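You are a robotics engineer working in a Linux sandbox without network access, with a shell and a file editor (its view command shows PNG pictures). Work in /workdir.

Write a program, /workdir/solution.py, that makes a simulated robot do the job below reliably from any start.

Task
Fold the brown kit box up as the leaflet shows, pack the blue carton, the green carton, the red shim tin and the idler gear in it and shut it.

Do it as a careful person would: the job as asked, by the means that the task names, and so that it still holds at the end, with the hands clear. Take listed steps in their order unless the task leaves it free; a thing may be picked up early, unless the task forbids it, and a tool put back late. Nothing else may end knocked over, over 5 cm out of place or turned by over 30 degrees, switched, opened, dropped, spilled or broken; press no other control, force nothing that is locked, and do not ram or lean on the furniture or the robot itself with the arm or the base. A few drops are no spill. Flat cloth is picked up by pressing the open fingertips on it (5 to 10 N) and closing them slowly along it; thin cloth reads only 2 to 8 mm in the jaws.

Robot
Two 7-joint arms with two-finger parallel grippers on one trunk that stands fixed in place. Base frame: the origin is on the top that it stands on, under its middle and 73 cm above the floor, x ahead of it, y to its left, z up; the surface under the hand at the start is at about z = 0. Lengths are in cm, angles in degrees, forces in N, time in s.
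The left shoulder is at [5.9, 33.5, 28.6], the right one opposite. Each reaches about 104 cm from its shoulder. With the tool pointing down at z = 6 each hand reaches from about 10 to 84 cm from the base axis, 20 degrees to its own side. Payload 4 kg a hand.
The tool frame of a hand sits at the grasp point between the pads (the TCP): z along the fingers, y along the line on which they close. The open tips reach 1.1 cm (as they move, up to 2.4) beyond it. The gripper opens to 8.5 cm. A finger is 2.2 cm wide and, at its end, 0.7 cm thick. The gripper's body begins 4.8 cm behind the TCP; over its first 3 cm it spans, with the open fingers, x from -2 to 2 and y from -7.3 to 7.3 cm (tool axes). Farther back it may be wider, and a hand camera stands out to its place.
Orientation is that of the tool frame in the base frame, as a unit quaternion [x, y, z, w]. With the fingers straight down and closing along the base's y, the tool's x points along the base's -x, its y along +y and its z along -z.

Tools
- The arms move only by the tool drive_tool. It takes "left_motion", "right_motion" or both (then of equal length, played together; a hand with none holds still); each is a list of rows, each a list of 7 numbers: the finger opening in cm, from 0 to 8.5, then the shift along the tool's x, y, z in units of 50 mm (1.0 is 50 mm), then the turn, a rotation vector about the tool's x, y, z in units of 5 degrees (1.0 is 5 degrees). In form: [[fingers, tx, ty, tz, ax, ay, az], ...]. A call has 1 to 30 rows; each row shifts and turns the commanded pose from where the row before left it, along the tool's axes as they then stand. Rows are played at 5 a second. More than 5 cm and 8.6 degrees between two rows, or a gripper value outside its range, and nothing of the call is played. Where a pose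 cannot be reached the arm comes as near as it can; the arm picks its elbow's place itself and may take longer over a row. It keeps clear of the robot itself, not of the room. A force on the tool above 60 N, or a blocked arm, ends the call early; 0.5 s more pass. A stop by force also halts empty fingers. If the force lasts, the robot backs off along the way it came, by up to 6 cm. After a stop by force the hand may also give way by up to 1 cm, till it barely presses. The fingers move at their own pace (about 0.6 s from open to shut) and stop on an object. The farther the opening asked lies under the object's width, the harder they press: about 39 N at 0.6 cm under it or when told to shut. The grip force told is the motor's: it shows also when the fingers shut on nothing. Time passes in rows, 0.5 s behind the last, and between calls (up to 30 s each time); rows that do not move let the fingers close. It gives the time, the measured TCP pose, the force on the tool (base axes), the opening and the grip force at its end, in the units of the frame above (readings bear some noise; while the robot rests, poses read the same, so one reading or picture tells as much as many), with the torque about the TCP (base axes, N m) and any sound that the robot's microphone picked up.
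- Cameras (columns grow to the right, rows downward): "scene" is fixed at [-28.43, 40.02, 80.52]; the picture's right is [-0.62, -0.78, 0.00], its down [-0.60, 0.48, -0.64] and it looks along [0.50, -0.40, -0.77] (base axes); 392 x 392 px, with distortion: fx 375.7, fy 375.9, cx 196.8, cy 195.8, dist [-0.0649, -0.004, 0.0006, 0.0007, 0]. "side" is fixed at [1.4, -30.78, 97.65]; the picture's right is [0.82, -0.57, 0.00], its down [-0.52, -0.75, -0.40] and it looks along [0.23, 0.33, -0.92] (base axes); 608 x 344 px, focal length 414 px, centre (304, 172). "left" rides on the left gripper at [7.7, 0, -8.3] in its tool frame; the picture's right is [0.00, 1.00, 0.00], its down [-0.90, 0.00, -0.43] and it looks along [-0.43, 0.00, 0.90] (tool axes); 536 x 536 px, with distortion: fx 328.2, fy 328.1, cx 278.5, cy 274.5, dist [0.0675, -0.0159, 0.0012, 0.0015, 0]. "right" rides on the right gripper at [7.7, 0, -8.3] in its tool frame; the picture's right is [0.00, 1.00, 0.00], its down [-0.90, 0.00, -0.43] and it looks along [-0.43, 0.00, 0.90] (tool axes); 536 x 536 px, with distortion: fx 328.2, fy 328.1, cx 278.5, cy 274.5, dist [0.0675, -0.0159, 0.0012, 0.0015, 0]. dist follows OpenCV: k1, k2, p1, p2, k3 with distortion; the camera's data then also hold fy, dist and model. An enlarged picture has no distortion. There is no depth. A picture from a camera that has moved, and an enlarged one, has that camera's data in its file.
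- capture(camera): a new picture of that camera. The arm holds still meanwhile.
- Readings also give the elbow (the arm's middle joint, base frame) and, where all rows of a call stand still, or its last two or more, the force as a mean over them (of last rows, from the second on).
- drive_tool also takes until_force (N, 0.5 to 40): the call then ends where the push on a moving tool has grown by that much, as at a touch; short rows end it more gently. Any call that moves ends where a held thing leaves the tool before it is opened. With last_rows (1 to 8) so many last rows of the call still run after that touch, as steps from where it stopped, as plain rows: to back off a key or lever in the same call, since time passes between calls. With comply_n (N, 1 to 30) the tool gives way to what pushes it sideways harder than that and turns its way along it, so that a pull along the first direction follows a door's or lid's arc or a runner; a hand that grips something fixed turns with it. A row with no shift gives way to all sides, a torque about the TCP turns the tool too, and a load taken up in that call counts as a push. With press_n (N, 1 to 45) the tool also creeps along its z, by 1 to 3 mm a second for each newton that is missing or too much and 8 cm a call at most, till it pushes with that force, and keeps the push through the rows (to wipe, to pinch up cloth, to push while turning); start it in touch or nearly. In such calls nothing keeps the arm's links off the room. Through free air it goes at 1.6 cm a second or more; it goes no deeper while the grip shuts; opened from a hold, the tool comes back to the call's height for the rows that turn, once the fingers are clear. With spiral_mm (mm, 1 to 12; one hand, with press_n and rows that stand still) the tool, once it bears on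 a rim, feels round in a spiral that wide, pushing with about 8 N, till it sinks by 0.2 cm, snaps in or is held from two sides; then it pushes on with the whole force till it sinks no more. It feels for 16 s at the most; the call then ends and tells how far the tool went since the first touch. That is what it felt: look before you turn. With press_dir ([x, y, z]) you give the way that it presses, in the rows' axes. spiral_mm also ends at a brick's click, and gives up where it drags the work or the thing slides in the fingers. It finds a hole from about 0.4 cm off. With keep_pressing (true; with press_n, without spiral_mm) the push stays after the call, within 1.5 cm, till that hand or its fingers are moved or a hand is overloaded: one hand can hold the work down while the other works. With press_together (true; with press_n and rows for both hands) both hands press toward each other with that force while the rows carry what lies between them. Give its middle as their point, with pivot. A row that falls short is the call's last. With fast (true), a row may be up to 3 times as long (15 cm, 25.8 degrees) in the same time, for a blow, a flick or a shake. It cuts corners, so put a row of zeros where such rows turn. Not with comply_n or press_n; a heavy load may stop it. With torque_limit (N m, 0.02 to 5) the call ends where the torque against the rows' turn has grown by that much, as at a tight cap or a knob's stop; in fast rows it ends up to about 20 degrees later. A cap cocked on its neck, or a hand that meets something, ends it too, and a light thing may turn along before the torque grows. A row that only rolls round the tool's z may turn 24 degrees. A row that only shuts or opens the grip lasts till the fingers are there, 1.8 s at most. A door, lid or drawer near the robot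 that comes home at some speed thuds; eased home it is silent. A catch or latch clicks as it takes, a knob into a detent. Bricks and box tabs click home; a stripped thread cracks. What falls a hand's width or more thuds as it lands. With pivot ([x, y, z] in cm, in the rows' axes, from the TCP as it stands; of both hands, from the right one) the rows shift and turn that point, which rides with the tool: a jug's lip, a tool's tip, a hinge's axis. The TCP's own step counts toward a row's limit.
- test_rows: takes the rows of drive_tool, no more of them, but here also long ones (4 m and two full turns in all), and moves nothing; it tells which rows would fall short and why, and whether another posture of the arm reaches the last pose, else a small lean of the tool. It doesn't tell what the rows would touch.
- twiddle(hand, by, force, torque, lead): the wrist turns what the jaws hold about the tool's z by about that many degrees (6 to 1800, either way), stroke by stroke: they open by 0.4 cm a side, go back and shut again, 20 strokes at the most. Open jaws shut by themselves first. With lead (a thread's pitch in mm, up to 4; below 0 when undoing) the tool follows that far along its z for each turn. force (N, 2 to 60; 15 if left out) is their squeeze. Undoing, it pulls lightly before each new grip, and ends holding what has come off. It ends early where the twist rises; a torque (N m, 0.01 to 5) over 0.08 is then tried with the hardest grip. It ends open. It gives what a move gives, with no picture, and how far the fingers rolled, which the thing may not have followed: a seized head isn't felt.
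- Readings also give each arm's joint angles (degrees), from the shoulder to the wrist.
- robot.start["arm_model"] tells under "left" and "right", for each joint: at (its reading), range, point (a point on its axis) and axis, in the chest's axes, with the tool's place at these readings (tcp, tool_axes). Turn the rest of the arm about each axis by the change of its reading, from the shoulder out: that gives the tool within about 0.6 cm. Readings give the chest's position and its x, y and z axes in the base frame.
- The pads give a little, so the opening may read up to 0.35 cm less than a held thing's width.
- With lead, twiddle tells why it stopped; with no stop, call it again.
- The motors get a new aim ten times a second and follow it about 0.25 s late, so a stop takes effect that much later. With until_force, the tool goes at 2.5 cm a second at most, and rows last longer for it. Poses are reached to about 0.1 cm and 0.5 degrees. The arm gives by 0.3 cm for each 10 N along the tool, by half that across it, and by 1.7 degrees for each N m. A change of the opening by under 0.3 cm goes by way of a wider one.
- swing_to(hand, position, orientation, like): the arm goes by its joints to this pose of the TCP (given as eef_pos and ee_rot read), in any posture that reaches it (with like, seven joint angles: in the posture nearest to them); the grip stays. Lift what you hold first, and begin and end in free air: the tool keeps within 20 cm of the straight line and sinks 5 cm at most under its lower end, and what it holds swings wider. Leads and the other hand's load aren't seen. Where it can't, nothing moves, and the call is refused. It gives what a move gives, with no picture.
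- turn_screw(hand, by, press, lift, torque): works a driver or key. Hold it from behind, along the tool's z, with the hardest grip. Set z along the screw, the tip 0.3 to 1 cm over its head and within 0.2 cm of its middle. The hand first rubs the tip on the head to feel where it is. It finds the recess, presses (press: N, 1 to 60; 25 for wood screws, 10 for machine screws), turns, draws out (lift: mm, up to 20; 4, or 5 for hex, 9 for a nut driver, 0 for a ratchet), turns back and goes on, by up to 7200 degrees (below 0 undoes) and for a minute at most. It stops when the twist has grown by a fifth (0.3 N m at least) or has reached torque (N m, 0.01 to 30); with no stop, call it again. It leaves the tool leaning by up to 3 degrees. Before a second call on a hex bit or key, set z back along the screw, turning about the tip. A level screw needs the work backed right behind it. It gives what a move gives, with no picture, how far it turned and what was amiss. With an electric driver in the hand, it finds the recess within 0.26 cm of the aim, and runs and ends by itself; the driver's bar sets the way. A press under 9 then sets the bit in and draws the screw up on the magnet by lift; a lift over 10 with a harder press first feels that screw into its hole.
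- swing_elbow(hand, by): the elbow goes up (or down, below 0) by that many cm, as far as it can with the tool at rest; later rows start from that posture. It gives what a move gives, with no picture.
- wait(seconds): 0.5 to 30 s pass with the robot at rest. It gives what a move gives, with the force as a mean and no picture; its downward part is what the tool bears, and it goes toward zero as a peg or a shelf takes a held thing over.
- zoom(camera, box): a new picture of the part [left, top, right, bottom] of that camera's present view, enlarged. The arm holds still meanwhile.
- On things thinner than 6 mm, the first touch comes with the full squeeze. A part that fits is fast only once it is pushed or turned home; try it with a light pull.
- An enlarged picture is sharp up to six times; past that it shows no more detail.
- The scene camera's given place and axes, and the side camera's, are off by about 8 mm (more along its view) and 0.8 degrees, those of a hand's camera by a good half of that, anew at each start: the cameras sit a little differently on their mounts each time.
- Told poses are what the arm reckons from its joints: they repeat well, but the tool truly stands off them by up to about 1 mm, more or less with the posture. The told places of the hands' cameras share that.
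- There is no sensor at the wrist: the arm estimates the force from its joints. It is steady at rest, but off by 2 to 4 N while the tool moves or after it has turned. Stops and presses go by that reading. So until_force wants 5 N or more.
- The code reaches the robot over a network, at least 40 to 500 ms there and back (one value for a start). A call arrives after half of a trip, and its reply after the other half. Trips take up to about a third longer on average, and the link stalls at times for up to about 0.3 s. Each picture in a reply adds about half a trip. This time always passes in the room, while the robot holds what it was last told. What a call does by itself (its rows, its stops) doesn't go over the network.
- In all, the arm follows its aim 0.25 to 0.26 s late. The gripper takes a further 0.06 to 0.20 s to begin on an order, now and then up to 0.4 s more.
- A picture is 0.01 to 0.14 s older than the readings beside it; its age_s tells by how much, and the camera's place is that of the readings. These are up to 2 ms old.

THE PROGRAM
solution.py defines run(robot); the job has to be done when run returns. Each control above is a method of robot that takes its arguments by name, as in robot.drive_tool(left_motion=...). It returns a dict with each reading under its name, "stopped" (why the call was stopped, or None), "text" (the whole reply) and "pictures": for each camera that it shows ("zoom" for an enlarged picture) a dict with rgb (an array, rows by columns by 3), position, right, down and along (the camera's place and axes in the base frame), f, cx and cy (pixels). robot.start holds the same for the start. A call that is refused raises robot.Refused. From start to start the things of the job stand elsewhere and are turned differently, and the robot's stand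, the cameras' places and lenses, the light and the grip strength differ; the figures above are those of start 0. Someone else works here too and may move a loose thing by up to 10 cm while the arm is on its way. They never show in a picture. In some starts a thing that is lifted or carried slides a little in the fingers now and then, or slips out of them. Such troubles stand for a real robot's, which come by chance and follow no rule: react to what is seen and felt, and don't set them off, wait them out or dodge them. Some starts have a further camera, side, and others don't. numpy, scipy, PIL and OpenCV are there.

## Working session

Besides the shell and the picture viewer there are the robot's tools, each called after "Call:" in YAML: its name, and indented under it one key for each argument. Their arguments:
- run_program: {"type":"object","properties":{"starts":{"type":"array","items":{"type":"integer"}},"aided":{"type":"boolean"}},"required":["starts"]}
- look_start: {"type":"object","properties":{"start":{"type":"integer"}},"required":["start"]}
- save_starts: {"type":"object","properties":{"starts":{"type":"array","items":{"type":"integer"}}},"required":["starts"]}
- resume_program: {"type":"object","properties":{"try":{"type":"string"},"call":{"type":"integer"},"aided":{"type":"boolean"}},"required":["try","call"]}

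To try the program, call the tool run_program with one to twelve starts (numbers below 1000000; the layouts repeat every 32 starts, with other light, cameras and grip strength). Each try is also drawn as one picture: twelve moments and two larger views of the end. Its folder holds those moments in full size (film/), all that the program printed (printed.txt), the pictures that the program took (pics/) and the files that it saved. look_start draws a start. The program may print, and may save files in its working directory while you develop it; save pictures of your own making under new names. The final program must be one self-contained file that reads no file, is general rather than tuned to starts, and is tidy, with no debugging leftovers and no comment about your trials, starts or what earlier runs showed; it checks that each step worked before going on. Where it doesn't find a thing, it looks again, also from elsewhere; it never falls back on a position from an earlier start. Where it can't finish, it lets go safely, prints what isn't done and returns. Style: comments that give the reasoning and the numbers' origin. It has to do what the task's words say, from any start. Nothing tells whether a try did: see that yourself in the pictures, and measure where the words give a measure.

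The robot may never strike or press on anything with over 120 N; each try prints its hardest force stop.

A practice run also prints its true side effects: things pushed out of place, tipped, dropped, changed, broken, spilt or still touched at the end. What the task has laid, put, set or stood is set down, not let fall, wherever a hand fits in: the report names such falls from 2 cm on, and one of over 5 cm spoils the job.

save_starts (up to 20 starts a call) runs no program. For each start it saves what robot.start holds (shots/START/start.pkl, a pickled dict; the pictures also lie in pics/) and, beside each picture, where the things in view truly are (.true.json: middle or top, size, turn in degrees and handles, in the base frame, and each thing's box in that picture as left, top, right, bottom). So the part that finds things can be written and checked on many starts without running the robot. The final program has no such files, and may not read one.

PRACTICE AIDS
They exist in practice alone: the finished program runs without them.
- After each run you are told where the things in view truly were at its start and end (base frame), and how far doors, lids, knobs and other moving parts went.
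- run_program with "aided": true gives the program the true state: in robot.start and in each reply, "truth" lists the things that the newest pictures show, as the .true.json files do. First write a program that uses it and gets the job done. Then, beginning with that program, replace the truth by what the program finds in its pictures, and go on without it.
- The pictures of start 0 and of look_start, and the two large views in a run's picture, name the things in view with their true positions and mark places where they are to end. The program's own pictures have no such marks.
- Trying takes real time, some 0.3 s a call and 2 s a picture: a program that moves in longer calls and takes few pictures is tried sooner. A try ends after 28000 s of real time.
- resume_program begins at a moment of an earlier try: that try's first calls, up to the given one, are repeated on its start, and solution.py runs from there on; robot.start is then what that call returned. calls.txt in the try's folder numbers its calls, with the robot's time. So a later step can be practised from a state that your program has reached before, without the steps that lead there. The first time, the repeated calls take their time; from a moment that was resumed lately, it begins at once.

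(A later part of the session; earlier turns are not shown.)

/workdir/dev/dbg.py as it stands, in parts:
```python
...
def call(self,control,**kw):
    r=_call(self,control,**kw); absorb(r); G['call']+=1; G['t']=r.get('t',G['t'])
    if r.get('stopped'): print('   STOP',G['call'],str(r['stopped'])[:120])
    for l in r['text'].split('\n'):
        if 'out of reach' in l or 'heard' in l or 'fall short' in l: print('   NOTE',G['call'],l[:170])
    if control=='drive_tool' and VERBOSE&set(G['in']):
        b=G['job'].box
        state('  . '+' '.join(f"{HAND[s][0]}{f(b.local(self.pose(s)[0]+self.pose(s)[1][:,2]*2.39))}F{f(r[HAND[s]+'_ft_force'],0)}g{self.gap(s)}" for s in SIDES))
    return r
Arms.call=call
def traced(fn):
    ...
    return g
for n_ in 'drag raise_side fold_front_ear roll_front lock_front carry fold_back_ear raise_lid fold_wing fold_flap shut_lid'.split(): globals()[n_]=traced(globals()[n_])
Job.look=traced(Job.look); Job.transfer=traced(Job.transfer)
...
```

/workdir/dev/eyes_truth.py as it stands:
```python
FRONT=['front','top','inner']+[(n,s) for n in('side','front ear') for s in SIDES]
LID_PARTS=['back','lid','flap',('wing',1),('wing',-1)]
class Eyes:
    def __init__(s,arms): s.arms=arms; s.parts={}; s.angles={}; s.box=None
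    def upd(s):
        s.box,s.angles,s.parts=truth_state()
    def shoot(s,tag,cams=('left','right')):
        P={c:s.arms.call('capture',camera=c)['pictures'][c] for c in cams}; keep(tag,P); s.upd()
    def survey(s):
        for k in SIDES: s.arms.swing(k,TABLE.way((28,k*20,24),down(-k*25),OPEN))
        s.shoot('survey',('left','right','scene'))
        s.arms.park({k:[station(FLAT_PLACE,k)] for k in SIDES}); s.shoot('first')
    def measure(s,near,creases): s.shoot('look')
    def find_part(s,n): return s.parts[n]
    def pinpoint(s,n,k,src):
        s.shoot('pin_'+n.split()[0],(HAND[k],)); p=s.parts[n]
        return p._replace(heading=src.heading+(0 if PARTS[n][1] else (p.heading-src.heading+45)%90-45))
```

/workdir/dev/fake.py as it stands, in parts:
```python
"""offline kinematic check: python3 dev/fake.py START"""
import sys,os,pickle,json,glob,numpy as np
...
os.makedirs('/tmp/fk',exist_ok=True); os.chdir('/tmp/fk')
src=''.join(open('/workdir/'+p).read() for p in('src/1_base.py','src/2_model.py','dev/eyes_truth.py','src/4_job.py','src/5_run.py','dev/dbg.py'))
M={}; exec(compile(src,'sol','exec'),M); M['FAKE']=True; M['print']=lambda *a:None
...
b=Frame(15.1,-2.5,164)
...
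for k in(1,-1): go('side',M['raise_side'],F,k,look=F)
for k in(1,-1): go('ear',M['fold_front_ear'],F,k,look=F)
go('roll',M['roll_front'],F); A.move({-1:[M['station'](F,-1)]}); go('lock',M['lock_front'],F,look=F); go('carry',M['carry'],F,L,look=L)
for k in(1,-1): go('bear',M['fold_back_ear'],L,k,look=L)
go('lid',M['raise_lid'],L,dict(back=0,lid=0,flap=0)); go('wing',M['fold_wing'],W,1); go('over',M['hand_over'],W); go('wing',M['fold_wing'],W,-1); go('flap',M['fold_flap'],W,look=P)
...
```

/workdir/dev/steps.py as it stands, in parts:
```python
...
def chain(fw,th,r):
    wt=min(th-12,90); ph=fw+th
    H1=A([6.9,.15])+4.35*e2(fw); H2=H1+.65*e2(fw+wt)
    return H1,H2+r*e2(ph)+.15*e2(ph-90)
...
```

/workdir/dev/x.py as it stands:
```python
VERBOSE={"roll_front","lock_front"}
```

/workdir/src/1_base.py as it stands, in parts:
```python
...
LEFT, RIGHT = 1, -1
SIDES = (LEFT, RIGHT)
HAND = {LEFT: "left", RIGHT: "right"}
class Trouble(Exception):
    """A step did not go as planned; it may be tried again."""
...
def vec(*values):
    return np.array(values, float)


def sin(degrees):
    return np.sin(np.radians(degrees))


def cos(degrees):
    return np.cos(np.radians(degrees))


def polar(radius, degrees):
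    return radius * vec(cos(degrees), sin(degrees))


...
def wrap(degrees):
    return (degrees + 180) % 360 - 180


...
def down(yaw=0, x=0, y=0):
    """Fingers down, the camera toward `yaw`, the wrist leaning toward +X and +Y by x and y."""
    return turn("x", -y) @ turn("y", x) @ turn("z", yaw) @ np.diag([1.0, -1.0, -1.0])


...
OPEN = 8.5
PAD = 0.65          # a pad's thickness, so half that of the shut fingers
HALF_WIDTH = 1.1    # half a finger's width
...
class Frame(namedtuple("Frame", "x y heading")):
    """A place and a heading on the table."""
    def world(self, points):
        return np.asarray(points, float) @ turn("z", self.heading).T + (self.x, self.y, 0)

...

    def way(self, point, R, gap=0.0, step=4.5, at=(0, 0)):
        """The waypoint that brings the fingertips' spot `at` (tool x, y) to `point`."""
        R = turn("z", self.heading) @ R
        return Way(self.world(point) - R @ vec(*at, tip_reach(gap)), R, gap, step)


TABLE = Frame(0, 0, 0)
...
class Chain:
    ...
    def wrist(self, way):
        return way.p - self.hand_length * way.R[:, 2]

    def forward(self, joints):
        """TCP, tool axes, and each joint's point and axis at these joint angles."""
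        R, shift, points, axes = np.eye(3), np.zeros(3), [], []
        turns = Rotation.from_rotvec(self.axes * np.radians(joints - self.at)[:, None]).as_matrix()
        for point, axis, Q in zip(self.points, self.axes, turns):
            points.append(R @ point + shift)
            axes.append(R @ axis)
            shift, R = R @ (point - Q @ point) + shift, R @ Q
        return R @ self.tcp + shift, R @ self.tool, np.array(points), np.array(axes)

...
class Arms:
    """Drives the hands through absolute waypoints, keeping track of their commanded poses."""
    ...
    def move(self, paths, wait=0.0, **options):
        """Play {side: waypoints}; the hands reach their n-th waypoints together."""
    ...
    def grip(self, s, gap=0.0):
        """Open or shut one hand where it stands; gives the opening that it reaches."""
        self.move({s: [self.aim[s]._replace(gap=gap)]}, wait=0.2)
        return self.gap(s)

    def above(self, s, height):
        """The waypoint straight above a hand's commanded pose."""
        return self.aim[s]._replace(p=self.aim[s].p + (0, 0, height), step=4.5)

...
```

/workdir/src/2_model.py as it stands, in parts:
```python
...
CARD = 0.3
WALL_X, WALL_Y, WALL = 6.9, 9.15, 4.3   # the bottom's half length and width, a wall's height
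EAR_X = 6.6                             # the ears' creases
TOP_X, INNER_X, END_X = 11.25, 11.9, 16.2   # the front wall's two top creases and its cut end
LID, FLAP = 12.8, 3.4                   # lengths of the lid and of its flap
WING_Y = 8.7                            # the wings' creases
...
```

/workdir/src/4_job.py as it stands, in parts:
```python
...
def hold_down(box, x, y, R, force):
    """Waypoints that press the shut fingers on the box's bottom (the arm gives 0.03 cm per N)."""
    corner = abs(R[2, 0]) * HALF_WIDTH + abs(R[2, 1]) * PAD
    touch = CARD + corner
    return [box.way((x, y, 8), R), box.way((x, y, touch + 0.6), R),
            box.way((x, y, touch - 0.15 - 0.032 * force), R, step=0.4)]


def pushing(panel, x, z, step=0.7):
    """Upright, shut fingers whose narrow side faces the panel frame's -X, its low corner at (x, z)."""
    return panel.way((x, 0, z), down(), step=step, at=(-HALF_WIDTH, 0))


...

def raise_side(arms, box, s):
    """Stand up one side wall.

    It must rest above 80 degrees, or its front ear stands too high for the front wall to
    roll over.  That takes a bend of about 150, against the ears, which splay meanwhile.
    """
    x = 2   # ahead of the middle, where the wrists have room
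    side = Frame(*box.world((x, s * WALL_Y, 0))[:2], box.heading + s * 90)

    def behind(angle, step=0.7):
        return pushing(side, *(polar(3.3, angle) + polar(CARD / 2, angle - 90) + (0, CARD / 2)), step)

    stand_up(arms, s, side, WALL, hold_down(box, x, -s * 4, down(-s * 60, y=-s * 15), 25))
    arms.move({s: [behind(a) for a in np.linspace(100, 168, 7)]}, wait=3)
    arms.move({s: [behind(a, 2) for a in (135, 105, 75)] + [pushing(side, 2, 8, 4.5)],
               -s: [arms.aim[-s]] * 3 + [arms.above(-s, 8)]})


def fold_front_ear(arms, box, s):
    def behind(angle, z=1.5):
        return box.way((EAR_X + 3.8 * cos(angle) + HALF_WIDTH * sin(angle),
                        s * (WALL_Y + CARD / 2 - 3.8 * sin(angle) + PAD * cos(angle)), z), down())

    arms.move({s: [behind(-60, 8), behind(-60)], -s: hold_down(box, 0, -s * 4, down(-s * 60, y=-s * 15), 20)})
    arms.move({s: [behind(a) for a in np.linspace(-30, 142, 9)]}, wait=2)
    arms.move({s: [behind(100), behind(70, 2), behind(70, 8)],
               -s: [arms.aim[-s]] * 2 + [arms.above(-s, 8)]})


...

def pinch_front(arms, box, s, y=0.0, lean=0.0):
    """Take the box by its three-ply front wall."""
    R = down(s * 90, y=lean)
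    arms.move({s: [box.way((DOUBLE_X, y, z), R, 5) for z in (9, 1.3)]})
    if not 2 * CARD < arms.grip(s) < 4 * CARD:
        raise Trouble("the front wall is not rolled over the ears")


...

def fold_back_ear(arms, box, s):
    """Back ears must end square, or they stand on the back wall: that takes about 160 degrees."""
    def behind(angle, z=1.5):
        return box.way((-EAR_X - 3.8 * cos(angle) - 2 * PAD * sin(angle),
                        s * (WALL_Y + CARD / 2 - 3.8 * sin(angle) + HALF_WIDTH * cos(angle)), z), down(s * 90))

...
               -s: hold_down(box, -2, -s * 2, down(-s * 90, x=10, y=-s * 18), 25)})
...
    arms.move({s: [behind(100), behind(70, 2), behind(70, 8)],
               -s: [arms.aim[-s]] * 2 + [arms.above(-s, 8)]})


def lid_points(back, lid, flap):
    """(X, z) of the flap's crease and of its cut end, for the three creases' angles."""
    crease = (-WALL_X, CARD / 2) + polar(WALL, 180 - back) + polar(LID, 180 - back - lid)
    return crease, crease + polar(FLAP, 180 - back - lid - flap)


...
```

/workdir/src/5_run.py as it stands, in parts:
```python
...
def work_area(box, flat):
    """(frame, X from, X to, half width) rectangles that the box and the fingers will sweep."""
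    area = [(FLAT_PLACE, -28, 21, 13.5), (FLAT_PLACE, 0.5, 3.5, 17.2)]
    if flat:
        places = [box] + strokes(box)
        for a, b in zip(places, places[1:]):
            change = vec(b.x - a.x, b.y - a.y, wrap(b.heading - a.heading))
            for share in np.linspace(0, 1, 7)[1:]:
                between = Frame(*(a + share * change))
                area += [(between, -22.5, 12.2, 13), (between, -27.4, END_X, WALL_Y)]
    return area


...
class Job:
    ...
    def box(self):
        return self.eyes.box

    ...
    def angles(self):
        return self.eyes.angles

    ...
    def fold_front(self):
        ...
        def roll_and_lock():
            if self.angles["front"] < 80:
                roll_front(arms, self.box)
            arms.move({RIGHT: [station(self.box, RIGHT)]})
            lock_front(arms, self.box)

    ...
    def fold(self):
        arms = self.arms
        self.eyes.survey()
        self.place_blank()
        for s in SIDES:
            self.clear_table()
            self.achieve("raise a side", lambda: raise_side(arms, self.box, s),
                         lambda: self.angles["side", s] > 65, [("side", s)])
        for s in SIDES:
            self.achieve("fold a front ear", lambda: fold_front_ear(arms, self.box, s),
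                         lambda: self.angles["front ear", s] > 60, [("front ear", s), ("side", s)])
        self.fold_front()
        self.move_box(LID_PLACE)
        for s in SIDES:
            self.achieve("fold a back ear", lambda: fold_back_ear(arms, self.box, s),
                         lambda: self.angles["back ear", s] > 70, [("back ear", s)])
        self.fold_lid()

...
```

```bash
cd /workdir && cat > lga <<'EOF'
#!/bin/bash
n=$(ls /workdir/runs | tail -1 | cut -c1-3); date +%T
for d in /workdir/runs/${2:-$n}_*; do echo "== $(basename $d)"; cut -c1-${1:-170} $(find $d -name log.txt) | head -${3:-70}; done
EOF
chmod +x lga; ./lga
```

```text
00:07:01
== 043_start0
#22 t45 transfer [15.1,-2.5,164] 
   NOTE 33 left hand out of reach, approached as far as the arm can: row 3 (row 3: the arm would meet the other arm; short by 2.5 cm and 0.0 degrees)
Trouble while trying to set the red shim tin aside: a pose is out of reach
   NOTE 35 left hand out of reach, approached as far as the arm can: row 1 (row 1: the arm would meet the other arm; short by 4.0 cm and 0.0 degrees)
The left hand could not rise: a pose is out of reach
#40 t74 transfer [15.1,-2.5,164] 
#44 t82 drag [13.9,1.2,163] 
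#49 t93 drag [13.1,4.2,142] 
#53 t101 drag [14.5,3.5,142] 
#58 t114 drag [16,4.9,121] 
#64 t127 drag [16.8,5.4,110] 
#69 t138 drag [17.2,5.8,101] 
#75 t151 drag [18,5.9,93] 
#80 t164 drag [18.8,5.8,84] 
#86 t177 drag [19.9,5.5,73] 
#91 t188 drag [20.7,5,62] 
#96 t198 drag [20.9,4.3,52] 
#101 t208 drag [22.1,4.4,53] 
Stopped: could not slide the blank into place. Not done: folding the box, packing the parts, shutting the lid.
#105 t213 end [22.1,4.4,53] 
wall 320
== 043_start16
#12 t29 drag [22.2,-0.8,0] 
#16 t37 drag [22.5,-0.3,0] 
#23 t57 raise_side [22.4,-0.6,1] s+=87 fe+=-35 be+=-35
#30 t77 raise_side [22.3,-0.3,0] s-=86 fe-=-31 be-=-31
#36 t90 fold_front_ear [22.3,-0.3,0] s+=80 fe+=83
#42 t103 fold_front_ear [22.3,-0.3,0] s-=80 fe-=83
#43 t109   . l[17,-0.1,0.3]F[12,-0,1]g0.0 r[-5.3,0.1,0.5]F[-2,-4,30]g0.0 [22.2,-0.3,0] 
#44 t115   . l[12.7,-0.2,4]F[2,-0,1]g0.0 r[-5.3,0.1,0.5]F[-3,-4,30]g0.0 [22.2,-0.3,0] front=10 top=61 inner=17
#45 t118   . l[4.6,-0.2,5.9]F[4,1,4]g0.0 r[-5.3,0.1,0.5]F[-3,-4,30]g0.0 [22.2,-0.3,0] front=92 top=53 fe+=100 s-=81 fe-=100
#46 t122   . l[3.2,-0.1,2.1]F[-4,0,4]g0.0 r[-5.3,0.1,0.5]F[-3,-4,30]g0.0 [22.2,-0.3,0] front=87 top=76 inner=71 s+=88 fe+=89 s-=88 fe-=89
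#47 t126   . l[5.8,-0.1,1.2]F[-26,1,6]g0.0 r[-4.5,0.3,0.5]F[11,-3,27]g0.0 [23,-0.2,-1] front=90 top=72 inner=108
#48 t128   . l[4,-0.1,8.2]F[-2,1,-0]g0.0 r[-5.2,-0.1,7.5]F[1,1,-1]g0.0 [22.5,-0.4,-1] 
#50 t134   . l[6.7,-0.2,1.2]F[-1,1,1]g5.0 r[6.8,-12.7,18.9]F[-1,-2,-1]g8.51 [22.5,-0.4,-1] 
#51 t136   . l[6.7,-0.2,1.1]F[-1,0,0]g0.91 r[6.8,-12.7,18.9]F[-1,-2,-1]g8.51 [22.4,-0.5,0] 
#52 t137   . l[6.7,-0.2,1.1]F[-2,1,0]g3.04 r[6.8,-12.7,18.9]F[-1,-1,-1]g8.51 [22.4,-0.5,0] inner=107
#53 t141   . l[6.7,-0.1,8.1]F[0,0,1]g0.0 r[6.8,-12.7,18.9]F[-0,-1,-2]g8.51 [22.4,-0.5,0] top=78 inner=101
#57 t146 roll_front,lock_front [22.4,-0.5,0] 
#59 t150   . l[6.5,-0,1]F[-2,-0,1]g5.04 r[6.7,-12.7,18.8]F[-0,-1,-2]g8.51 [22.4,-0.5,0] 
#60 t152   . l[6.5,-0,1]F[-1,0,1]g0.91 r[6.8,-12.7,18.8]F[-1,-0,-2]g8.51 [22.3,-0.5,0] inner=103
#61 t154   . l[6.5,-0,1]F[-2,-0,0]g3.04 r[6.8,-12.7,18.8]F[-1,-0,-2]g8.51 [22.4,-0.5,0] 
#62 t158   . l[6.6,-0.1,8]F[-1,-0,-0]g0.0 r[6.8,-12.7,18.8]F[-1,-0,-2]g8.51 [22.4,-0.5,0] inner=100
#65 t160 lock_front [22.4,-0.5,0] 
#67 t164   . l[6.5,-0.1,1]F[-1,0,1]g5.04 r[6.7,-12.7,18.8]F[-1,-1,-2]g8.51 [22.4,-0.5,0] 
#68 t166   . l[6.5,-0,1.1]F[-1,1,-0]g0.91 r[6.8,-12.7,18.8]F[-1,-1,-1]g8.51 [22.4,-0.5,0] inner=102
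#69 t168   . l[6.6,-0,1]F[-1,-0,0]g3.04 r[6.8,-12.7,18.8]F[-0,-1,-2]g8.51 [22.4,-0.5,0] 
#70 t171   . l[6.6,-0,8]F[-2,0,0]g0.0 r[6.8,-12.7,18.8]F[0,-1,-1]g8.51 [22.4,-0.5,0] top=80 inner=99
#73 t174 lock_front [22.4,-0.5,0] 
#75 t178   . l[6.6,0,1]F[-1,-0,1]g5.04 r[6.8,-12.7,18.8]F[0,-0,-0]g8.51 [22.4,-0.5,0] 
#76 t180   . l[6.5,0,1]F[-1,0,1]g0.91 r[6.8,-12.7,18.8]F[-0,-0,-1]g8.51 [22.4,-0.4,0] 
#77 t181   . l[6.5,0,1]F[-2,0,1]g3.04 r[6.8,-12.7,18.8]F[0,-0,-1]g8.51 [22.4,-0.4,0] 
   NOTE 78 heard: click, click
#78 t185   . l[6.6,-0,8.1]F[-1,-0,-0]g0.0 r[6.8,-12.7,18.8]F[1,-0,-1]g8.51 [22.4,-0.4,0] 
#81 t187 lock_front [22.4,-0.4,0] 
#89 t200 carry [34.6,0,0] 
#95 t212 fold_back_ear [34.6,0,0] be+=89
#101 t224 fold_back_ear [34.6,0,0] be-=89
#110 t244 raise_lid [33.4,-0.1,0] top=78 inner=101 lid=9
#117 t266 fold_wing [33.7,-0.1,0] back=76 lid=12 w+=96
#129 t295 fold_wing [33.6,-0.1,0] w-=94
#143 t323 fold_flap [30.7,-1.7,20] lid=2 flap=44
   NOTE 145 right hand would fall short: row 2, 3, 4 (row 2: the arm would meet the robot's body; short by 1.2 cm and 0.0 degrees; another posture of the arm reaches the 
   NOTE 146 right hand would fall short: row 2, 3, 4 (row 2: the arm would meet the other arm; short by 4.0 cm and 0.0 degrees; another posture of the arm reaches the las
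   NOTE 147 right hand would fall short: row 2, 3, 4 (row 2: the arm would meet the robot's body; short by 4.8 cm and 0.0 degrees; another posture of the arm reaches the 
   NOTE 148 right hand would fall short: row 2, 3, 4, 5 (row 2: the arm would meet the other arm; short by 7.1 cm and 0.0 degrees; another posture of the arm reaches the 
#161 t350 transfer [30.7,-1.7,20] back=39
#175 t377 transfer [30,-2.1,13] back=29 lid=-0
#189 t403 transfer [30,-2.1,13] 
#203 t429 transfer [30,-2.1,13] 
#215 t464 shut_lid [30.6,-2,13] back=87 lid=94 flap=85 s+=89 s-=89
The box is folded, packed and shut.
#215 t464 end [30.6,-2,13] 
wall 778
== 043_start21
#12 t28 drag [21.3,-0.2,-7] 
#16 t35 drag [22.1,0,-3] 
#20 t42 drag [22.4,0,-1] 
#27 t60 raise_side [22.3,-0.3,0] s+=86 fe+=-32 be+=-32
#34 t79 raise_side [22.1,-0.1,-1] s-=87 fe-=-36 be-=-36
#41 t92 fold_front_ear [22.1,-0.1,-1] s+=80 fe+=82
#47 t104 fold_front_ear [22.1,-0.1,-1] s-=81 fe-=82
#48 t110   . l[17,0.2,0]F[16,3,4]g0.0 r[-5.2,0.2,0.5]F[2,-4,31]g0.0 [22.1,-0.1,-1] 
#49 t115   . l[12.9,0.2,3.9]F[10,3,4]g0.0 r[-5.2,0.2,0.5]F[-0,-4,31]g0.0 [22.1,0,-2] front=8 top=58 inner=20
#50 t118   . l[4.8,0.1,5.7]F[9,3,8]g0.0 r[-5.2,0.2,0.5]F[0,-4,31]g0.0 [22.1,0,-2] front=92 top=54 s+=82 fe+=100 fe-=100
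#51 t121   . l[3.4,0.1,1.9]F[3,1,7]g0.0 r[-5.2,0.2,0.5]F[-0,-4,31]g0.0 [22.1,0,-2] front=88 top=59 inner=91 s+=86 fe+=89 s-=86 fe-=89
#52 t125   . l[5.8,0.3,0.9]F[-20,2,4]g0.0 r[-4.3,0.4,0.6]F[15,-3,29]g0.0 [23.1,0.1,-3] front=90 inner=118 s+=88 s-=88
#53 t127   . l[4.1,0.1,8]F[6,3,3]g0.0 r[-5.3,0,7.4]F[0,-2,1]g0.0 [23.7,-0.1,-3] front=50 top=32 inner=64 s+=86 fe+=84 fe-=84
#55 t133   . l[7,0.1,1.1]F[4,3,8]g5.04 r[6.8,-12.7,18.8]F[0,-2,-0]g8.51 [21.5,0,-2] front=4 top=46 inner=110 back=-3 fe-=83
#56 t134   . l[7,0,1.5]F[2,3,17]g1.31 r[6.8,-12.7,18.8]F[-0,-2,-1]g8.51 [20.5,-0.2,-1] front=2 top=36 inner=123 fe+=82
Trouble while trying to lock the front wall: the front wall is not rolled over the ears
#63 t141 roll_front,lock_front [20.2,-0.2,0] front=17 top=32 inner=68 back=-0
#64 t147   . l[17,0.2,-0.1]F[16,1,4]g0.0 r[-5.3,0.1,0.5]F[0,-7,36]g0.0 [20.2,-0.2,0] 
#65 t152   . l[12.8,0.2,3.7]F[7,2,4]g0.0 r[-5.3,0.1,0.5]F[0,-6,35]g0.0 [20.2,-0.2,0] 
#66 t155   . l[4.6,0.1,5.4]F[7,2,3]g0.0 r[-5.3,0.1,0.5]F[0,-6,35]g0.0 [20.2,-0.2,0] front=28
#67 t159   . l[3.7,0.1,1.8]F[7,1,4]g0.0 r[-5.3,0.1,0.5]F[0,-6,36]g0.0 [20.2,-0.2,0] 
#68 t163   . l[7.6,0.1,1.1]F[5,2,4]g0.0 r[-5.2,0.1,0.5]F[0,-6,35]g0.0 [20.2,-0.2,0] front=23 inner=66
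#69 t165   . l[4.2,0.1,8]F[6,1,3]g0.0 r[-5.2,0,7.3]F[0,-0,-2]g0.0 [20.3,-0.3,0] 
#71 t170   . l[6.9,0.1,1.1]F[4,2,7]g5.04 r[6.7,-12.7,18.8]F[2,-1,-2]g8.51 [20.3,-0.3,0] front=1 top=47 inner=116
#72 t172   . l[6.9,0.1,1]F[5,2,4]g0.0 r[6.7,-12.7,18.8]F[2,-1,-2]g8.51 [19.4,-0.3,0] front=4 top=50 inner=128 fe+=85 fe-=85
Trouble while trying to lock the front wall: the front wall is not rolled over the ears
   STOP 73 stopped in row 3 (left hand): the held thing left the tool; the commanded pose is now the measured one
#79 t178 roll_front,lock_front [19.3,-0.3,0] front=17 top=32 inner=71 fe+=82 s-=86 fe-=82
#80 t184   . l[16.2,0.1,0]F[10,2,10]g0.0 r[-5.3,0,0.5]F[1,-5,36]g0.0 [19.3,-0.3,0] 
#81 t189   . l[12.4,0.1,3.6]F[6,2,5]g0.0 r[-5.3,0,0.5]F[0,-5,36]g0.0 [19.3,-0.3,0] 
#82 t192   . l[4.2,0.1,5.3]F[6,3,3]g0.0 r[-5.3,0,0.5]F[0,-5,36]g0.0 [19.3,-0.3,0] front=27
#83 t195   . l[3.2,0.2,1.6]F[6,1,5]g0.0 r[-5.3,0,0.5]F[-0,-4,36]g0.0 [19.3,-0.3,0] 
#84 t199   . l[7.2,0.1,1]F[6,2,4]g0.0 r[-5.3,0,0.5]F[1,-4,35]g0.0 [19.3,-0.3,0] front=25
#85 t201   . l[3.8,0.1,7.9]F[6,3,3]g0.0 r[-5.3,-0,7.3]F[0,-1,-1]g0.0 [19.4,-0.3,0] 
#87 t207   . l[6.5,0.1,1]F[4,1,7]g5.04 r[6.7,-12.7,18.7]F[-1,-0,0]g8.51 [19.4,-0.3,0] front=0 top=47 inner=121 fe+=84 fe-=84
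#88 t208   . l[6.5,0.2,0.9]F[4,2,6]g0.0 r[6.7,-12.7,18.7]F[-1,-0,-0]g8.51 [17.9,-0.2,0] front=2 top=51 inner=129
Trouble while trying to lock the front wall: the front wall is not rolled over the ears
#95 t216 roll_front,lock_front [17.8,-0.2,0] front=16 top=32 inner=73 s+=80 fe+=82 s-=82 fe-=82
#96 t221   . l[16.2,-0.1,0]F[6,2,7]g0.0 r[-5.3,0,0.5]F[0,-5,36]g0.0 [17.8,-0.2,0] 
#97 t226   . l[12.5,-0.1,3.8]F[7,2,3]g0.0 r[-5.3,0,0.5]F[0,-5,36]g0.0 [17.8,-0.2,0] 
#98 t230   . l[4.4,0,5.3]F[6,1,4]g0.0 r[-5.3,0,0.5]F[0,-5,36]g0.0 [17.8,-0.2,0] 
#99 t233   . l[3.5,-0,1.8]F[4,3,3]g0.0 r[-5.3,0,0.5]F[1,-4,36]g0.0 [17.8,-0.2,0] 
#100 t237   . l[7.4,0,1.2]F[6,2,4]g0.0 r[-5.3,0.1,0.5]F[1,-4,36]g0.0 [17.8,-0.2,0] 
#101 t239   . l[4,0,8]F[7,3,4]g0.0 r[-5.3,-0,7.3]F[1,-2,0]g0.0 [17.8,-0.2,0] 
#103 t245   . l[6.7,-0.1,1.1]F[3,1,6]g5.0 r[6.7,-12.7,18.8]F[0,-1,-2]g8.47 [17.9,-0.2,0] front=1 top=45 inner=120
#104 t246   . l[6.7,-0,1.1]F[3,1,4]g0.0 r[6.7,-12.7,18.8]F[0,-0,-3]g8.47 [16.7,-0.2,0] front=3 top=49 inner=128
Trouble while trying to lock the front wall: the front wall is not rolled over the ears
   STOP 105 stopped in row 3 (left hand): the held thing left the tool; the commanded pose is now the measured one
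#112 t254 roll_front,lock_front [16.6,-0.2,1] front=15 top=32 inner=74 s-=80
Stopped: could not lock the front wall. Not done: folding the box, packing the parts, shutting the lid.
#116 t258 end [16.6,-0.2,1] 
wall 408
== 043_start31
#12 t26 drag [22.8,0.4,1] 
#19 t44 raise_side [22.7,0,2] s+=86 fe+=-33 be+=-33
#26 t62 raise_side [22.6,0.4,1] s-=86 fe-=-34 be-=-34
#32 t74 fold_front_ear [22.6,0.3,1] s+=80 fe+=84
#38 t85 fold_front_ear [22.6,0.3,1] s-=80 fe-=82
#39 t91   . l[17,0.1,0]F[12,4,-3]g0.0 r[-5.4,0.1,0.5]F[-2,-3,35]g0.0 [22.5,0.4,1] 
#40 t96   . l[12.7,0,3.8]F[2,5,-2]g0.0 r[-5.5,0.1,0.5]F[-3,-4,34]g0.0 [22.5,0.4,1] front=9 top=58 inner=22
#41 t99   . l[4.7,-0.1,5.6]F[3,5,1]g0.0 r[-5.5,0.1,0.5]F[-3,-3,34]g0.0 [22.5,0.4,1] front=92 top=51 fe+=100 fe-=100
#42 t102   . l[3.1,-0.1,2.3]F[-8,3,8]g0.0 r[-5.4,0.1,0.5]F[-3,-3,34]g0.0 [22.5,0.4,1] front=90 top=48 inner=95 s+=85 fe+=92 s-=85 fe-=92
#43 t106   . l[5.8,0.2,0.9]F[-23,2,-3]g0.0 r[-4.6,0.4,0.5]F[12,-2,29]g0.0 [23.5,0.7,0] top=56 inner=121 s+=88 fe+=90 s-=88 fe-=90
#44 t108   . l[4,0.1,8]F[-1,2,-5]g0.0 r[-5.3,-0,7.4]F[1,-0,0]g0.0 [24,0.6,0] front=51 top=29 inner=65 fe+=84 fe-=84
#46 t113   . l[6.7,0.1,1.1]F[-1,3,2]g5.0 r[6.8,-12.7,18.8]F[1,2,2]g8.5 [22.3,0.7,0] front=4 top=45 inner=118 back=-3
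#47 t115   . l[6.7,0.1,1]F[-1,0,1]g0.0 r[6.8,-12.7,18.8]F[1,2,2]g8.5 [21.5,0.5,1] front=5 top=47 inner=130 back=-1
Trouble while trying to lock the front wall: the front wall is not rolled over the ears
   STOP 48 stopped in row 1 (left hand): the held thing left the tool; the commanded pose is now the measured one
#54 t121 roll_front,lock_front [21.6,0.6,1] front=21 top=30 inner=72 s+=85 s-=85 fe-=82
#55 t126   . l[16.3,-0,0]F[0,4,1]g0.0 r[-5.3,-0.1,0.5]F[-1,-5,37]g0.0 [21.6,0.7,1] back=0
#56 t131   . l[12.5,0,3.7]F[-1,4,-6]g0.0 r[-5.3,-0.1,0.5]F[-0,-5,36]g0.0 [21.6,0.7,1] 
#57 t135   . l[4.4,-0,5.4]F[-1,4,-2]g0.0 r[-5.3,-0.1,0.5]F[0,-5,36]g0.0 [21.6,0.7,1] front=31
#58 t138   . l[3.5,-0,1.7]F[-2,3,-3]g0.0 r[-5.3,-0.1,0.5]F[-0,-5,36]g0.0 [21.6,0.7,1] 
#59 t142   . l[7.4,-0,1.1]F[-2,4,-6]g0.0 r[-5.3,-0.1,0.5]F[0,-4,36]g0.0 [21.6,0.7,1] front=26 inner=69
#60 t143   . l[3.9,-0,8]F[-0,4,-4]g0.0 r[-5.3,-0.2,7.4]F[1,1,0]g0.0 [21.6,0.7,1] 
#62 t149   . l[6.7,-0.1,1]F[-2,2,1]g5.08 r[6.7,-12.6,18.8]F[1,1,3]g8.5 [21.6,0.7,1] front=1 top=43 inner=122
#63 t151   . l[6.6,-0,1]F[-2,3,2]g0.0 r[6.7,-12.6,18.8]F[1,0,3]g8.5 [20.5,0.7,1] front=4 top=45 inner=132 fe-=85
Trouble while trying to lock the front wall: the front wall is not rolled over the ears
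   STOP 64 stopped in row 3 (left hand): the held thing left the tool; the commanded pose is now the measured one
#70 t157 roll_front,lock_front [20.4,0.7,1] front=18 top=30 inner=74 fe-=82
#71 t162   . l[16.1,0.1,-0]F[0,3,-2]g0.0 r[-5.3,-0,0.5]F[-1,-6,37]g0.0 [20.4,0.8,1] 
#72 t167   . l[12.5,0.1,3.7]F[-1,5,-5]g0.0 r[-5.3,-0,0.5]F[-1,-6,37]g0.0 [20.4,0.8,1] 
#73 t171   . l[4.4,0,5.4]F[-0,5,-4]g0.0 r[-5.3,0,0.5]F[-1,-6,37]g0.0 [20.4,0.8,1] 
#74 t174   . l[3.5,0,1.8]F[-2,3,-4]g0.0 r[-5.3,0,0.5]F[-1,-6,36]g0.0 [20.4,0.8,1] 
#75 t178   . l[7.3,0,1]F[-2,4,-3]g0.0 r[-5.3,0,0.5]F[-1,-6,36]g0.0 [20.4,0.8,1] 
#76 t179   . l[4,-0,8.1]F[-2,4,-4]g0.0 r[-5.3,-0.1,7.4]F[1,1,0]g0.0 [20.4,0.8,1] 
#78 t185   . l[6.7,-0,1]F[-3,1,2]g5.08 r[6.7,-12.7,18.8]F[1,1,2]g8.47 [20.4,0.8,1] front=1 top=42 inner=124
#79 t186   . l[6.6,0,0.9]F[-1,2,-0]g0.0 r[6.7,-12.7,18.8]F[0,0,2]g8.47 [19.2,0.8,1] front=3 top=45 inner=133 fe-=84
Trouble while trying to lock the front wall: the front wall is not rolled over the ears
   STOP 80 stopped in row 3 (left hand): the held thing left the tool; the commanded pose is now the measured one
#86 t193 roll_front,lock_front [19.1,0.8,1] front=18 top=30 inner=76 s+=83 s-=82 fe-=82
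#87 t198   . l[16.2,-0.1,-0]F[0,4,1]g0.0 r[-5.3,0,0.5]F[1,-6,33]g0.0 [19.1,0.9,1] 
#88 t203   . l[12.5,0.1,3.7]F[-1,5,-5]g0.0 r[-5.3,0,0.5]F[1,-5,32]g0.0 [19.1,0.9,1] 
#89 t207   . l[4.4,0,5.4]F[-0,6,-3]g0.0 r[-5.3,0,0.5]F[0,-6,33]g0.0 [19.1,0.9,1] 
#90 t210   . l[3.5,0,1.7]F[-2,4,-3]g0.0 r[-5.3,0,0.5]F[0,-5,33]g0.0 [19.1,0.9,1] 
#91 t214   . l[7.3,0.1,1.1]F[-1,4,-6]g0.0 r[-5.3,0,0.5]F[1,-5,32]g0.0 [19.1,0.9,1] 
#92 t215   . l[3.9,0.1,8]F[-0,4,-4]g0.0 r[-5.3,-0.1,7.4]F[1,-1,-0]g0.0 [19.1,0.9,1] 
#94 t221   . l[6.6,0,1]F[-2,2,2]g5.0 r[6.7,-12.6,18.8]F[0,0,3]g8.5 [19.2,0.9,2] front=1 top=42 inner=125
#95 t223   . l[6.6,0,0.9]F[-2,2,-0]g0.0 r[6.8,-12.6,18.8]F[1,1,3]g8.5 [17.9,0.9,1] front=3 top=45 inner=133
Trouble while trying to lock the front wall: the front wall is not rolled over the ears
   STOP 96 stopped in row 3 (left hand): the held thing left the tool; the commanded pose is now the measured one
#102 t229 roll_front,lock_front [17.8,0.9,1] front=16 top=29 inner=77 s+=81 s-=80
Stopped: could not lock the front wall. Not done: folding the box, packing the parts, shutting the lid.
#106 t233 end [17.8,0.9,1] 
wall 370
```

```bash
cd /workdir && python3 - <<'EOF'
s=open('src/4_job.py').read()
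a=s.index('def pushing'); b=s.index('def raise_side')
s=s[:a]+'''def pushing(panel, x, z, step=0.7, yaw=0):
    """Upright, shut fingers whose flank faces the panel frame's -X, its low corner at (x, z)."""
    return panel.way((x + HALF_WIDTH, 0, z), down(yaw), step=step)


def stand_up(arms, s, panel, width, holding, yaw=0):
    """Stand a flat panel upright.  Its frame lies on its crease, with X toward its cut edge.

    Nothing fits under the card.  So the fingertip stands on the table and aims about 1 cm
    into the edge, which presses with some 10 N, and friction takes the edge up.  Let go, the
    panel keeps a slope, and the second pass gets the tip well behind it.
    """
    def path(points, step):
        return [pushing(panel, *point, step, yaw) for point in points]

    outside = width + 0.7
    arms.move({s: path([(outside, 8), (outside, 0.7)], 4.5) + path([(outside, -0.1), (width - 1.2, -0.1)], 0.5),
               -s: holding}, wait=0.2)
    first = [polar(width - 1.1, a) for a in (5, 12, 20, 30, 40, 50, 62, 75)]
    second = [((width - 0.3) * cos(a) + CARD / 2, max(width * sin(a) - 1.2, 0.1)) for a in range(10, 91, 10)]
    arms.move({s: path(first, 1) + path([polar(width + 0.4, 50), (outside, 2), (outside, 0.1)], 2) + path(second, 1)})


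def drag(arms, box, goal):
    """Slide the flat blank with the fingertips of both hands.

    A pressed panel rubs on the table at its corners.  The blank turns with the fingers only
    if they are about as far apart as these, so they press on small, outlying panels.
    """
    spots = [(14, 0), (-25.6, 0)] + [(x, s * y) for s in SIDES for x, y in
                                     ((9.2, 11.3), (3, 11.6), (-3, 11.6), (-9, 11.3), (-18.7, 10.4))]
    # The arms give and the card creeps under the pads, so the hands go a tenth farther.
    tracks = [np.array([box.toward(goal, share).world((*spot, 0)) for share in np.linspace(0, 1.1, 7)])
              for spot in spots]
    tracks = [t for t in tracks if 11 < t[:, 0].min() and t[:, 0].max() < 33]
    pairs = [{LEFT: a, RIGHT: b} for a in tracks for b in tracks if a[:, 1].min() > 2 and b[:, 1].max() < -2]
    if not pairs:
        raise Trouble("the blank cannot be reached with both hands")
    pair = max(pairs, key=lambda p: np.linalg.norm(p[LEFT][0] - p[RIGHT][0]))
    paths = {}
    for s, track in pair.items():
        for lean in (0, 8, 16, 24, 30):
            if all(arms.chain[s].span(TABLE.way(p, down(x=lean))) > 26.5 for p in track):
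                break
        approach = hold_down(TABLE, *track[0, :2], down(x=lean), 8)
        slide = [approach[-1]._replace(p=approach[-1].p + p - track[0], step=1.5) for p in track[1:]]
        paths[s] = approach + slide
    arms.move(paths, wait=0.2)
    arms.move({s: [arms.above(s, 6)] for s in SIDES})


'''+s[b:]
a=s.index('def fold_front_ear'); b=s.index('def pinch_front')
s=s[:a]+'''def fold_ear(arms, box, s, end):
    """Fold in the ear at the front (end +1) or the back (-1) of a side.

    Ears must rest square, or they stand on the wall that is to rise: that takes 160 degrees.
    """
    def behind(angle, z=1.5):
        return box.way((end * (EAR_X + 3.8 * cos(angle) + 2 * PAD * sin(angle)),
                        s * (WALL_Y + CARD / 2 - 3.8 * sin(angle) + HALF_WIDTH * cos(angle)), z), down(s * 90))

    arms.move({s: [behind(-65, 8), behind(-65)],
               -s: hold_down(box, 2 * end, -s * 4, down(-s * 60, y=-s * 15), 25)})
    arms.move({s: [behind(a) for a in np.linspace(-35, 157, 9)]}, wait=1.6)
    away = [behind(100), behind(70, 2.5)]
    if end > 0:
        # That has pushed the still loose side outward, so nudge it square again.
        side = Frame(*box.world((4, s * WALL_Y, 0))[:2], box.heading + s * 90)
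        away += [behind(0, 3.3), behind(-40, 3.3), pushing(side, 2, 3.3, 4.5),
                 pushing(side, -0.5, 3.3), pushing(side, -0.5, 3.3), pushing(side, 1, 3.3)]
    arms.move({s: away})
    arms.move({hand: [arms.above(hand, 7)] for hand in SIDES})


def roll_front(arms, box, angles):
    """Raise the front wall and roll its inner wall over the ears, down to the bottom."""
    y = 5.1     # on a tab, and out of the holding hand's way

    def on_inner_wall(wall, hook, r=3.2):
        """The spot r down the inner wall's back, for the wall's angle and the hook's own."""
        top = (WALL_X, CARD / 2) + polar(TOP_X - WALL_X, wall)
        top += polar(INNER_X - TOP_X, wall + min(hook - 12, 90))
        return top + polar(r, wall + hook) + polar(CARD / 2, wall + hook - 90)

    def behind(wall, hook, r=3.2, off=0, step=0.6):
        """Seen from the side, the shut fingers end in nearly a circle of radius 1.3."""
        x, z = on_inner_wall(wall, hook, r) + polar(1.3 + off, wall + hook - 90)
        return box.way((x, y, z - 1.15), down(90), step=step)

    def astride(hook, slack):
        """One fingertip on the inner wall, the other finger outside the front wall."""
        x, z = on_inner_wall(90, hook)
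        gap = max(WALL_X + CARD / 2 + slack - x, 0)
        return box.way((x, y, z), down(90), gap, 0.5, at=(0, -gap / 2))

    holding = hold_down(box, -5, 0, down(-90, x=-14, y=-14), 35)
    wall, hook = angles["front"], angles["top"] + angles["inner"]
    if wall < 30:
        stand_up(arms, LEFT, Frame(*box.world((TOP_X, y, 0))[:2], box.heading), TAB_X - TOP_X, holding, 90)
        # Pushed low down, the first of the two top creases takes the whole bend.  Well
        # creased, it will later spring the tabs into their slots instead of out of them.
        arms.move({LEFT: [behind(0, 80, 2.5, 0.5), behind(0, 80, 1.3, 0.3)]
                   + [behind(0, a, 1.3, step=0.25) for a in (100, 120, 140)]}, wait=1)
        wall, hook = 5, 85
        arms.move({LEFT: [behind(wall, hook, 1.3, 0.6), behind(wall, hook, off=0.6)]})
    else:
        arms.move({LEFT: [behind(wall, hook, off=off, step=4.5) for off in (6, 1.5)], RIGHT: holding})
    # The top creases make a hook, which, pushed from behind, takes the wall up and
    # passes over the ears.
    arms.move({LEFT: [behind(*pair) for pair in np.linspace((wall, hook), (90, 84), 6)]})
    # From about 150 degrees the tabs scrape on the bottom, and it takes the hand's whole squeeze.
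    arms.move({LEFT: [astride(84, 0.7), astride(84, 0.7), astride(105, 0.5), astride(120, 0.3),
                      astride(135, 0.1), astride(150, 0), astride(165, -0.5), astride(183, -1)]}, wait=1)
    arms.move({RIGHT: [arms.above(RIGHT, 8)]})
    arms.grip(LEFT, min(arms.gap(LEFT) + 3, OPEN))
    arms.move({LEFT: [arms.above(LEFT, 7)]})


'''+s[b:]
a=s.index('def fold_back_ear'); b=s.index('def lid_points')
s=s[:a]+s[b:]
open('src/4_job.py','w').write(s)
s=open('src/1_base.py').read()
s=s.replace('''    def way(self, point, R, gap''','''    def toward(self, other, share):
        """The frame that lies this share of the way to another."""
        return Frame(*(self + share * vec(other.x - self.x, other.y - self.y, wrap(other.heading - self.heading))))

    def way(self, point, R, gap''')
s=s.replace('''    def forward(self, joints)''','''    def span(self, way):
        """From shoulder to wrist; the elbow's range keeps it between 24.5 and 71."""
        return np.linalg.norm(self.wrist(way) - self.shoulder)

    def forward(self, joints)''')
open('src/1_base.py','w').write(s)
s=open('src/2_model.py').read()
s=s.replace("LID, FLAP =","TAB_X = 16.5                            # the tips of its two tabs\nLID, FLAP =")
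open('src/2_model.py','w').write(s)
s=open('src/5_run.py').read()
s=s.replace('fold_front_ear(arms, self.box, s)','fold_ear(arms, self.box, s, 1)').replace('fold_back_ear(arms, self.box, s)','fold_ear(arms, self.box, s, -1)').replace('roll_front(arms, self.box)','roll_front(arms, self.box, self.angles)')
s=s.replace('''            change = vec(b.x - a.x, b.y - a.y, wrap(b.heading - a.heading))
''','').replace("Frame(*(a + share * change))","a.toward(b, share)")
open('src/5_run.py','w').write(s)
s=open('dev/dbg.py').read()
s=s.replace('fold_front_ear roll_front lock_front carry fold_back_ear','fold_ear roll_front lock_front carry')
s=s.replace('''for s in SIDES))
    return r
Arms.call''','''for s in SIDES if HAND[s]+'_motion' in kw))
    return r
Arms.call''')
s+='''
def once():
    _a=Job.achieve
    Job.achieve=lambda s,w,a,d,c=(),tries=1:_a(s,w,a,d,c,tries if tries>4 else (1 if 'lock' in w else 2))
'''
open('dev/dbg.py','w').write(s)
s=open('dev/fake.py').read()
s=s.replace("M['fold_front_ear'],F,k","M['fold_ear'],F,k,1").replace("M['fold_back_ear'],L,k","M['fold_ear'],L,k,-1").replace("M['roll_front'],F)","M['roll_front'],F,dict(front=0,top=0,inner=0))")
open('dev/fake.py','w').write(s)
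EOF
python3 dev/fake.py | cut -c1-150
```

```text
drag        9s hh=14.0 ld=28.5 leaf=4.9 lj2=11 lj6=25 llim=57 pole=7.1 rd=28.0 rj2=11 rj6=14 rlim=58
turn        8s hh=16.1 ld=28.9 leaf=8.8 lj2=11 lj6=25 llim=57 pole=8.4 rd=29.1 rj2=11 rj6=11 rlim=57
turn        9s hh=17.0 ld=29.3 leaf=4.7 lj2=11 lj6=25 llim=57 pole=9.7 rd=29.1 rj2=11 rj6=26 rlim=58
turn        9s hh=15.7 ld=27.1 leaf=2.6 lj2=11 lj6=8 llim=57 pole=14.1 rd=28.9 rj2=12 rj6=30 rlim=53Traceback (most recent call last):
  File "/workdir/dev/fake.py", line 55, in <module>
    for g in M['strokes'](b): go('turn',M['drag'],b,g,look=F); b=g
                              ~~^^^^^^^^^^^^^^^^^^^^^^^^^^^^^
  File "/workdir/dev/fake.py", line 48, in go
    t=R.t; R.m={}; o=fn(A,*a)
                     ~~^^^^^^
  File "sol", line 987, in g
  File "sol", line 360, in drag
Trouble: the blank cannot be reached with both hands
```

```bash
cd /workdir && python3 - <<'EOF'
s=open('src/4_job.py').read()
a=s.index('    spots = [(14, 0)'); b=s.index('    # The arms give and')
s=s[:a]+'''    spots = [(x, s * y) for s in SIDES for x, y in
             ((14, 5), (9.2, 11.3), (3, 11.6), (-3, 11.6), (-9, 11.3), (-18.7, 10.4), (-25.6, 5), (4, 6), (-4, 6))]
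'''+s[b:]
open('src/4_job.py','w').write(s)
EOF
python3 dev/fake.py | cut -c1-150
```

```text
drag        9s hh=14.0 ld=28.5 leaf=4.9 lj2=11 lj6=25 llim=57 pole=7.1 rd=28.0 rj2=11 rj6=14 rlim=58
turn        8s hh=16.1 ld=28.9 leaf=8.8 lj2=11 lj6=25 llim=57 pole=8.4 rd=29.1 rj2=11 rj6=11 rlim=57
turn        9s hh=17.0 ld=29.3 leaf=4.7 lj2=11 lj6=25 llim=57 pole=9.7 rd=29.1 rj2=11 rj6=26 rlim=58Traceback (most recent call last):
  File "/workdir/dev/fake.py", line 55, in <module>
    for g in M['strokes'](b): go('turn',M['drag'],b,g,look=F); b=g
                              ~~^^^^^^^^^^^^^^^^^^^^^^^^^^^^^
  File "/workdir/dev/fake.py", line 48, in go
    t=R.t; R.m={}; o=fn(A,*a)
                     ~~^^^^^^
  File "sol", line 987, in g
  File "sol", line 360, in drag
Trouble: the blank cannot be reached with both hands
```

```bash
cd /workdir && sed -i "s/for g in M\['strokes'\](b): go/for g in M['strokes'](b): print(np.round(g,1)); go/" dev/fake.py; python3 dev/fake.py > /tmp/o.txt 2>&1; cut -c1-150 /tmp/o.txt | head -14
```

```text
drag        9s hh=14.0 ld=28.5 leaf=4.9 lj2=11 lj6=25 llim=57 pole=7.1 rd=28.0 rj2=11 rj6=14 rlim=58
[ 13.7   1.5 164. ]
turn        8s hh=16.1 ld=28.9 leaf=8.8 lj2=11 lj6=25 llim=57 pole=8.4 rd=29.1 rj2=11 rj6=11 rlim=57
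[ 16.    4.6 123. ]
turn        9s hh=17.0 ld=29.3 leaf=4.7 lj2=11 lj6=25 llim=57 pole=9.7 rd=29.1 rj2=11 rj6=26 rlim=58
[19.8  5.4 82. ]
Traceback (most recent call last):
  File "/workdir/dev/fake.py", line 55, in <module>
    for g in M['strokes'](b): print(np.round(g,1)); go('turn',M['drag'],b,g,look=F); b=g
                                                    ~~^^^^^^^^^^^^^^^^^^^^^^^^^^^^^
  File "/workdir/dev/fake.py", line 48, in go
    t=R.t; R.m={}; o=fn(A,*a)
                     ~~^^^^^^
  File "sol", line 987, in g
```

```bash
cd /workdir && python3 - <<'EOF'
s=open('src/4_job.py').read()
a=s.index('    spots = [(x, s'); b=s.index('    # The arms give and')
s=s[:a]+'''    spots = [(x, s * y) for s in SIDES for x, y in
             ((14, 0), (14, 6), (9.2, 11.3), (3, 11.6), (-3, 11.6), (-9, 11.3), (-18.7, 10.4),
              (-25.6, 5), (-25.6, 0), (-15, 4), (4, 6), (-4, 6))]
'''+s[b:]
s=s.replace("11 < t[:, 0].min() and t[:, 0].max() < 33","9.5 < t[:, 0].min() and t[:, 0].max() < 33.5")
open('src/4_job.py','w').write(s)
EOF
python3 dev/fake.py > /tmp/o.txt 2>&1; cut -c1-150 /tmp/o.txt | grep -v '^\['
```

```text
drag        9s hh=14.0 ld=28.5 leaf=4.9 lj2=11 lj6=25 llim=57 pole=7.1 rd=28.0 rj2=11 rj6=14 rlim=58
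turn        8s hh=16.1 ld=28.9 leaf=8.8 lj2=11 lj6=25 llim=57 pole=8.4 rd=29.1 rj2=11 rj6=11 rlim=57
turn        9s hh=17.0 ld=29.3 leaf=4.7 lj2=11 lj6=25 llim=57 pole=9.7 rd=29.1 rj2=11 rj6=26 rlim=58
turn        9s hh=17.2 ld=27.6 leaf=3.4 lj2=11 lj6=28 llim=56 pole=10.3 rd=25.3 rj2=12 rj6=21 rlim=57
turn        9s hh=17.2 ld=26.8 leaf=2.9 lj2=11 lj6=25 llim=56 pole=11.9 rd=28.2 rj2=12 rj6=24 rlim=58
turn        9s hh=12.6 ld=28.4 leaf=6.7 lj2=11 lj6=21 llim=56 pole=7.5 rd=28.8 rj2=12 rj6=19 rlim=58
turn        8s hh=12.7 ld=29.2 leaf=11.0 lj2=11 lj6=11 llim=56 pole=6.6 rd=27.6 rj2=12 rj6=16 rlim=58
side       18s hh=3.0 ld=26.0 leaf=14.1 lj2=10 lj6=7 llim=49 pole=11.3 rd=27.9 rj2=12 rj6=-5 rlim=58
side       18s hh=3.0 ld=27.9 leaf=14.1 lj2=11 lj6=-8 llim=56 pole=11.3 rd=26.1 rj2=10 rj6=7 rlim=34
ear        16s hh=2.5 ld=30.1 leaf=8.3 lj2=10 lj6=19 llim=54 pole=12.4 rd=27.9 rj2=12 rj6=-5 rlim=58 swing=1.0
ear        14s hh=2.5 ld=27.9 leaf=8.3 lj2=11 lj6=-6 llim=57 pole=12.4 rd=30.3 rj2=10 rj6=17 rlim=37
roll       30s hh=3.9 ld=35.5 leaf=1.1 lj2=14 lj6=24 llim=43 pole=2.0 rd=25.4 rj2=7 rj6=-15 rlim=-1
lock       11s hh=4.2 ld=38.0 leaf=9.1 lj2=11 lj6=29 llim=41 pole=14.8 rd=39.3 rj2=13 rj6=58 rlim=59 swing=1.0
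carry      10s hh=4.3 ld=38.1 leaf=0.5 lj2=12 lj6=29 llim=39 pole=14.9 rd=40.7 rj2=13 rj6=61 rlim=49
bear       11s hh=1.9 ld=29.1 leaf=7.7 lj2=17 lj6=15 llim=37 pole=11.1 rd=33.7 rj2=22 rj6=7 rlim=49
bear       11s hh=1.9 ld=33.7 leaf=7.7 lj2=22 lj6=7 llim=49 pole=11.1 rd=29.0 rj2=17 rj6=15 rlim=42
lid        16s hh=1.2 ld=47.3 leaf=-0.5 lj2=25 lj6=38 llim=37 pole=4.3 rd=29.8 rj2=-19 rj6=27 rlim=21
wing       19s hh=5.0 ld=27.2 leaf=8.1 lj2=5 lj6=29 llim=-9 pole=15.2
over        6s hh=5.1 ld=31.1 leaf=19.9 lj2=-2 lj6=30 llim=61 pole=16.4 rd=31.3 rj2=-3 rj6=27 rlim=63
wing       18s hh=5.0 leaf=12.7 pole=15.2 rd=27.4 rj2=3 rj6=28 rlim=-22
flap       25s hh=5.1 ld=28.6 leaf=0.7 lj2=1 lj6=14 llim=-18 pole=2.5 rd=34.0 rj2=17 rj6=17 rlim=44 swing=1.0
shut       22s hh=1.6 ld=42.8 leaf=-1.5 lj2=15 lj6=39 llim=-4 pole=4.4 rd=25.6 rj2=12 rj6=0 rlim=50
311.1000000000003
```

```bash
cd /workdir && printf 'VERBOSE={"roll_front"}\nonce()\n' > dev/x.py; ./mk truth dev/x.py
```

```text
(no output)
```

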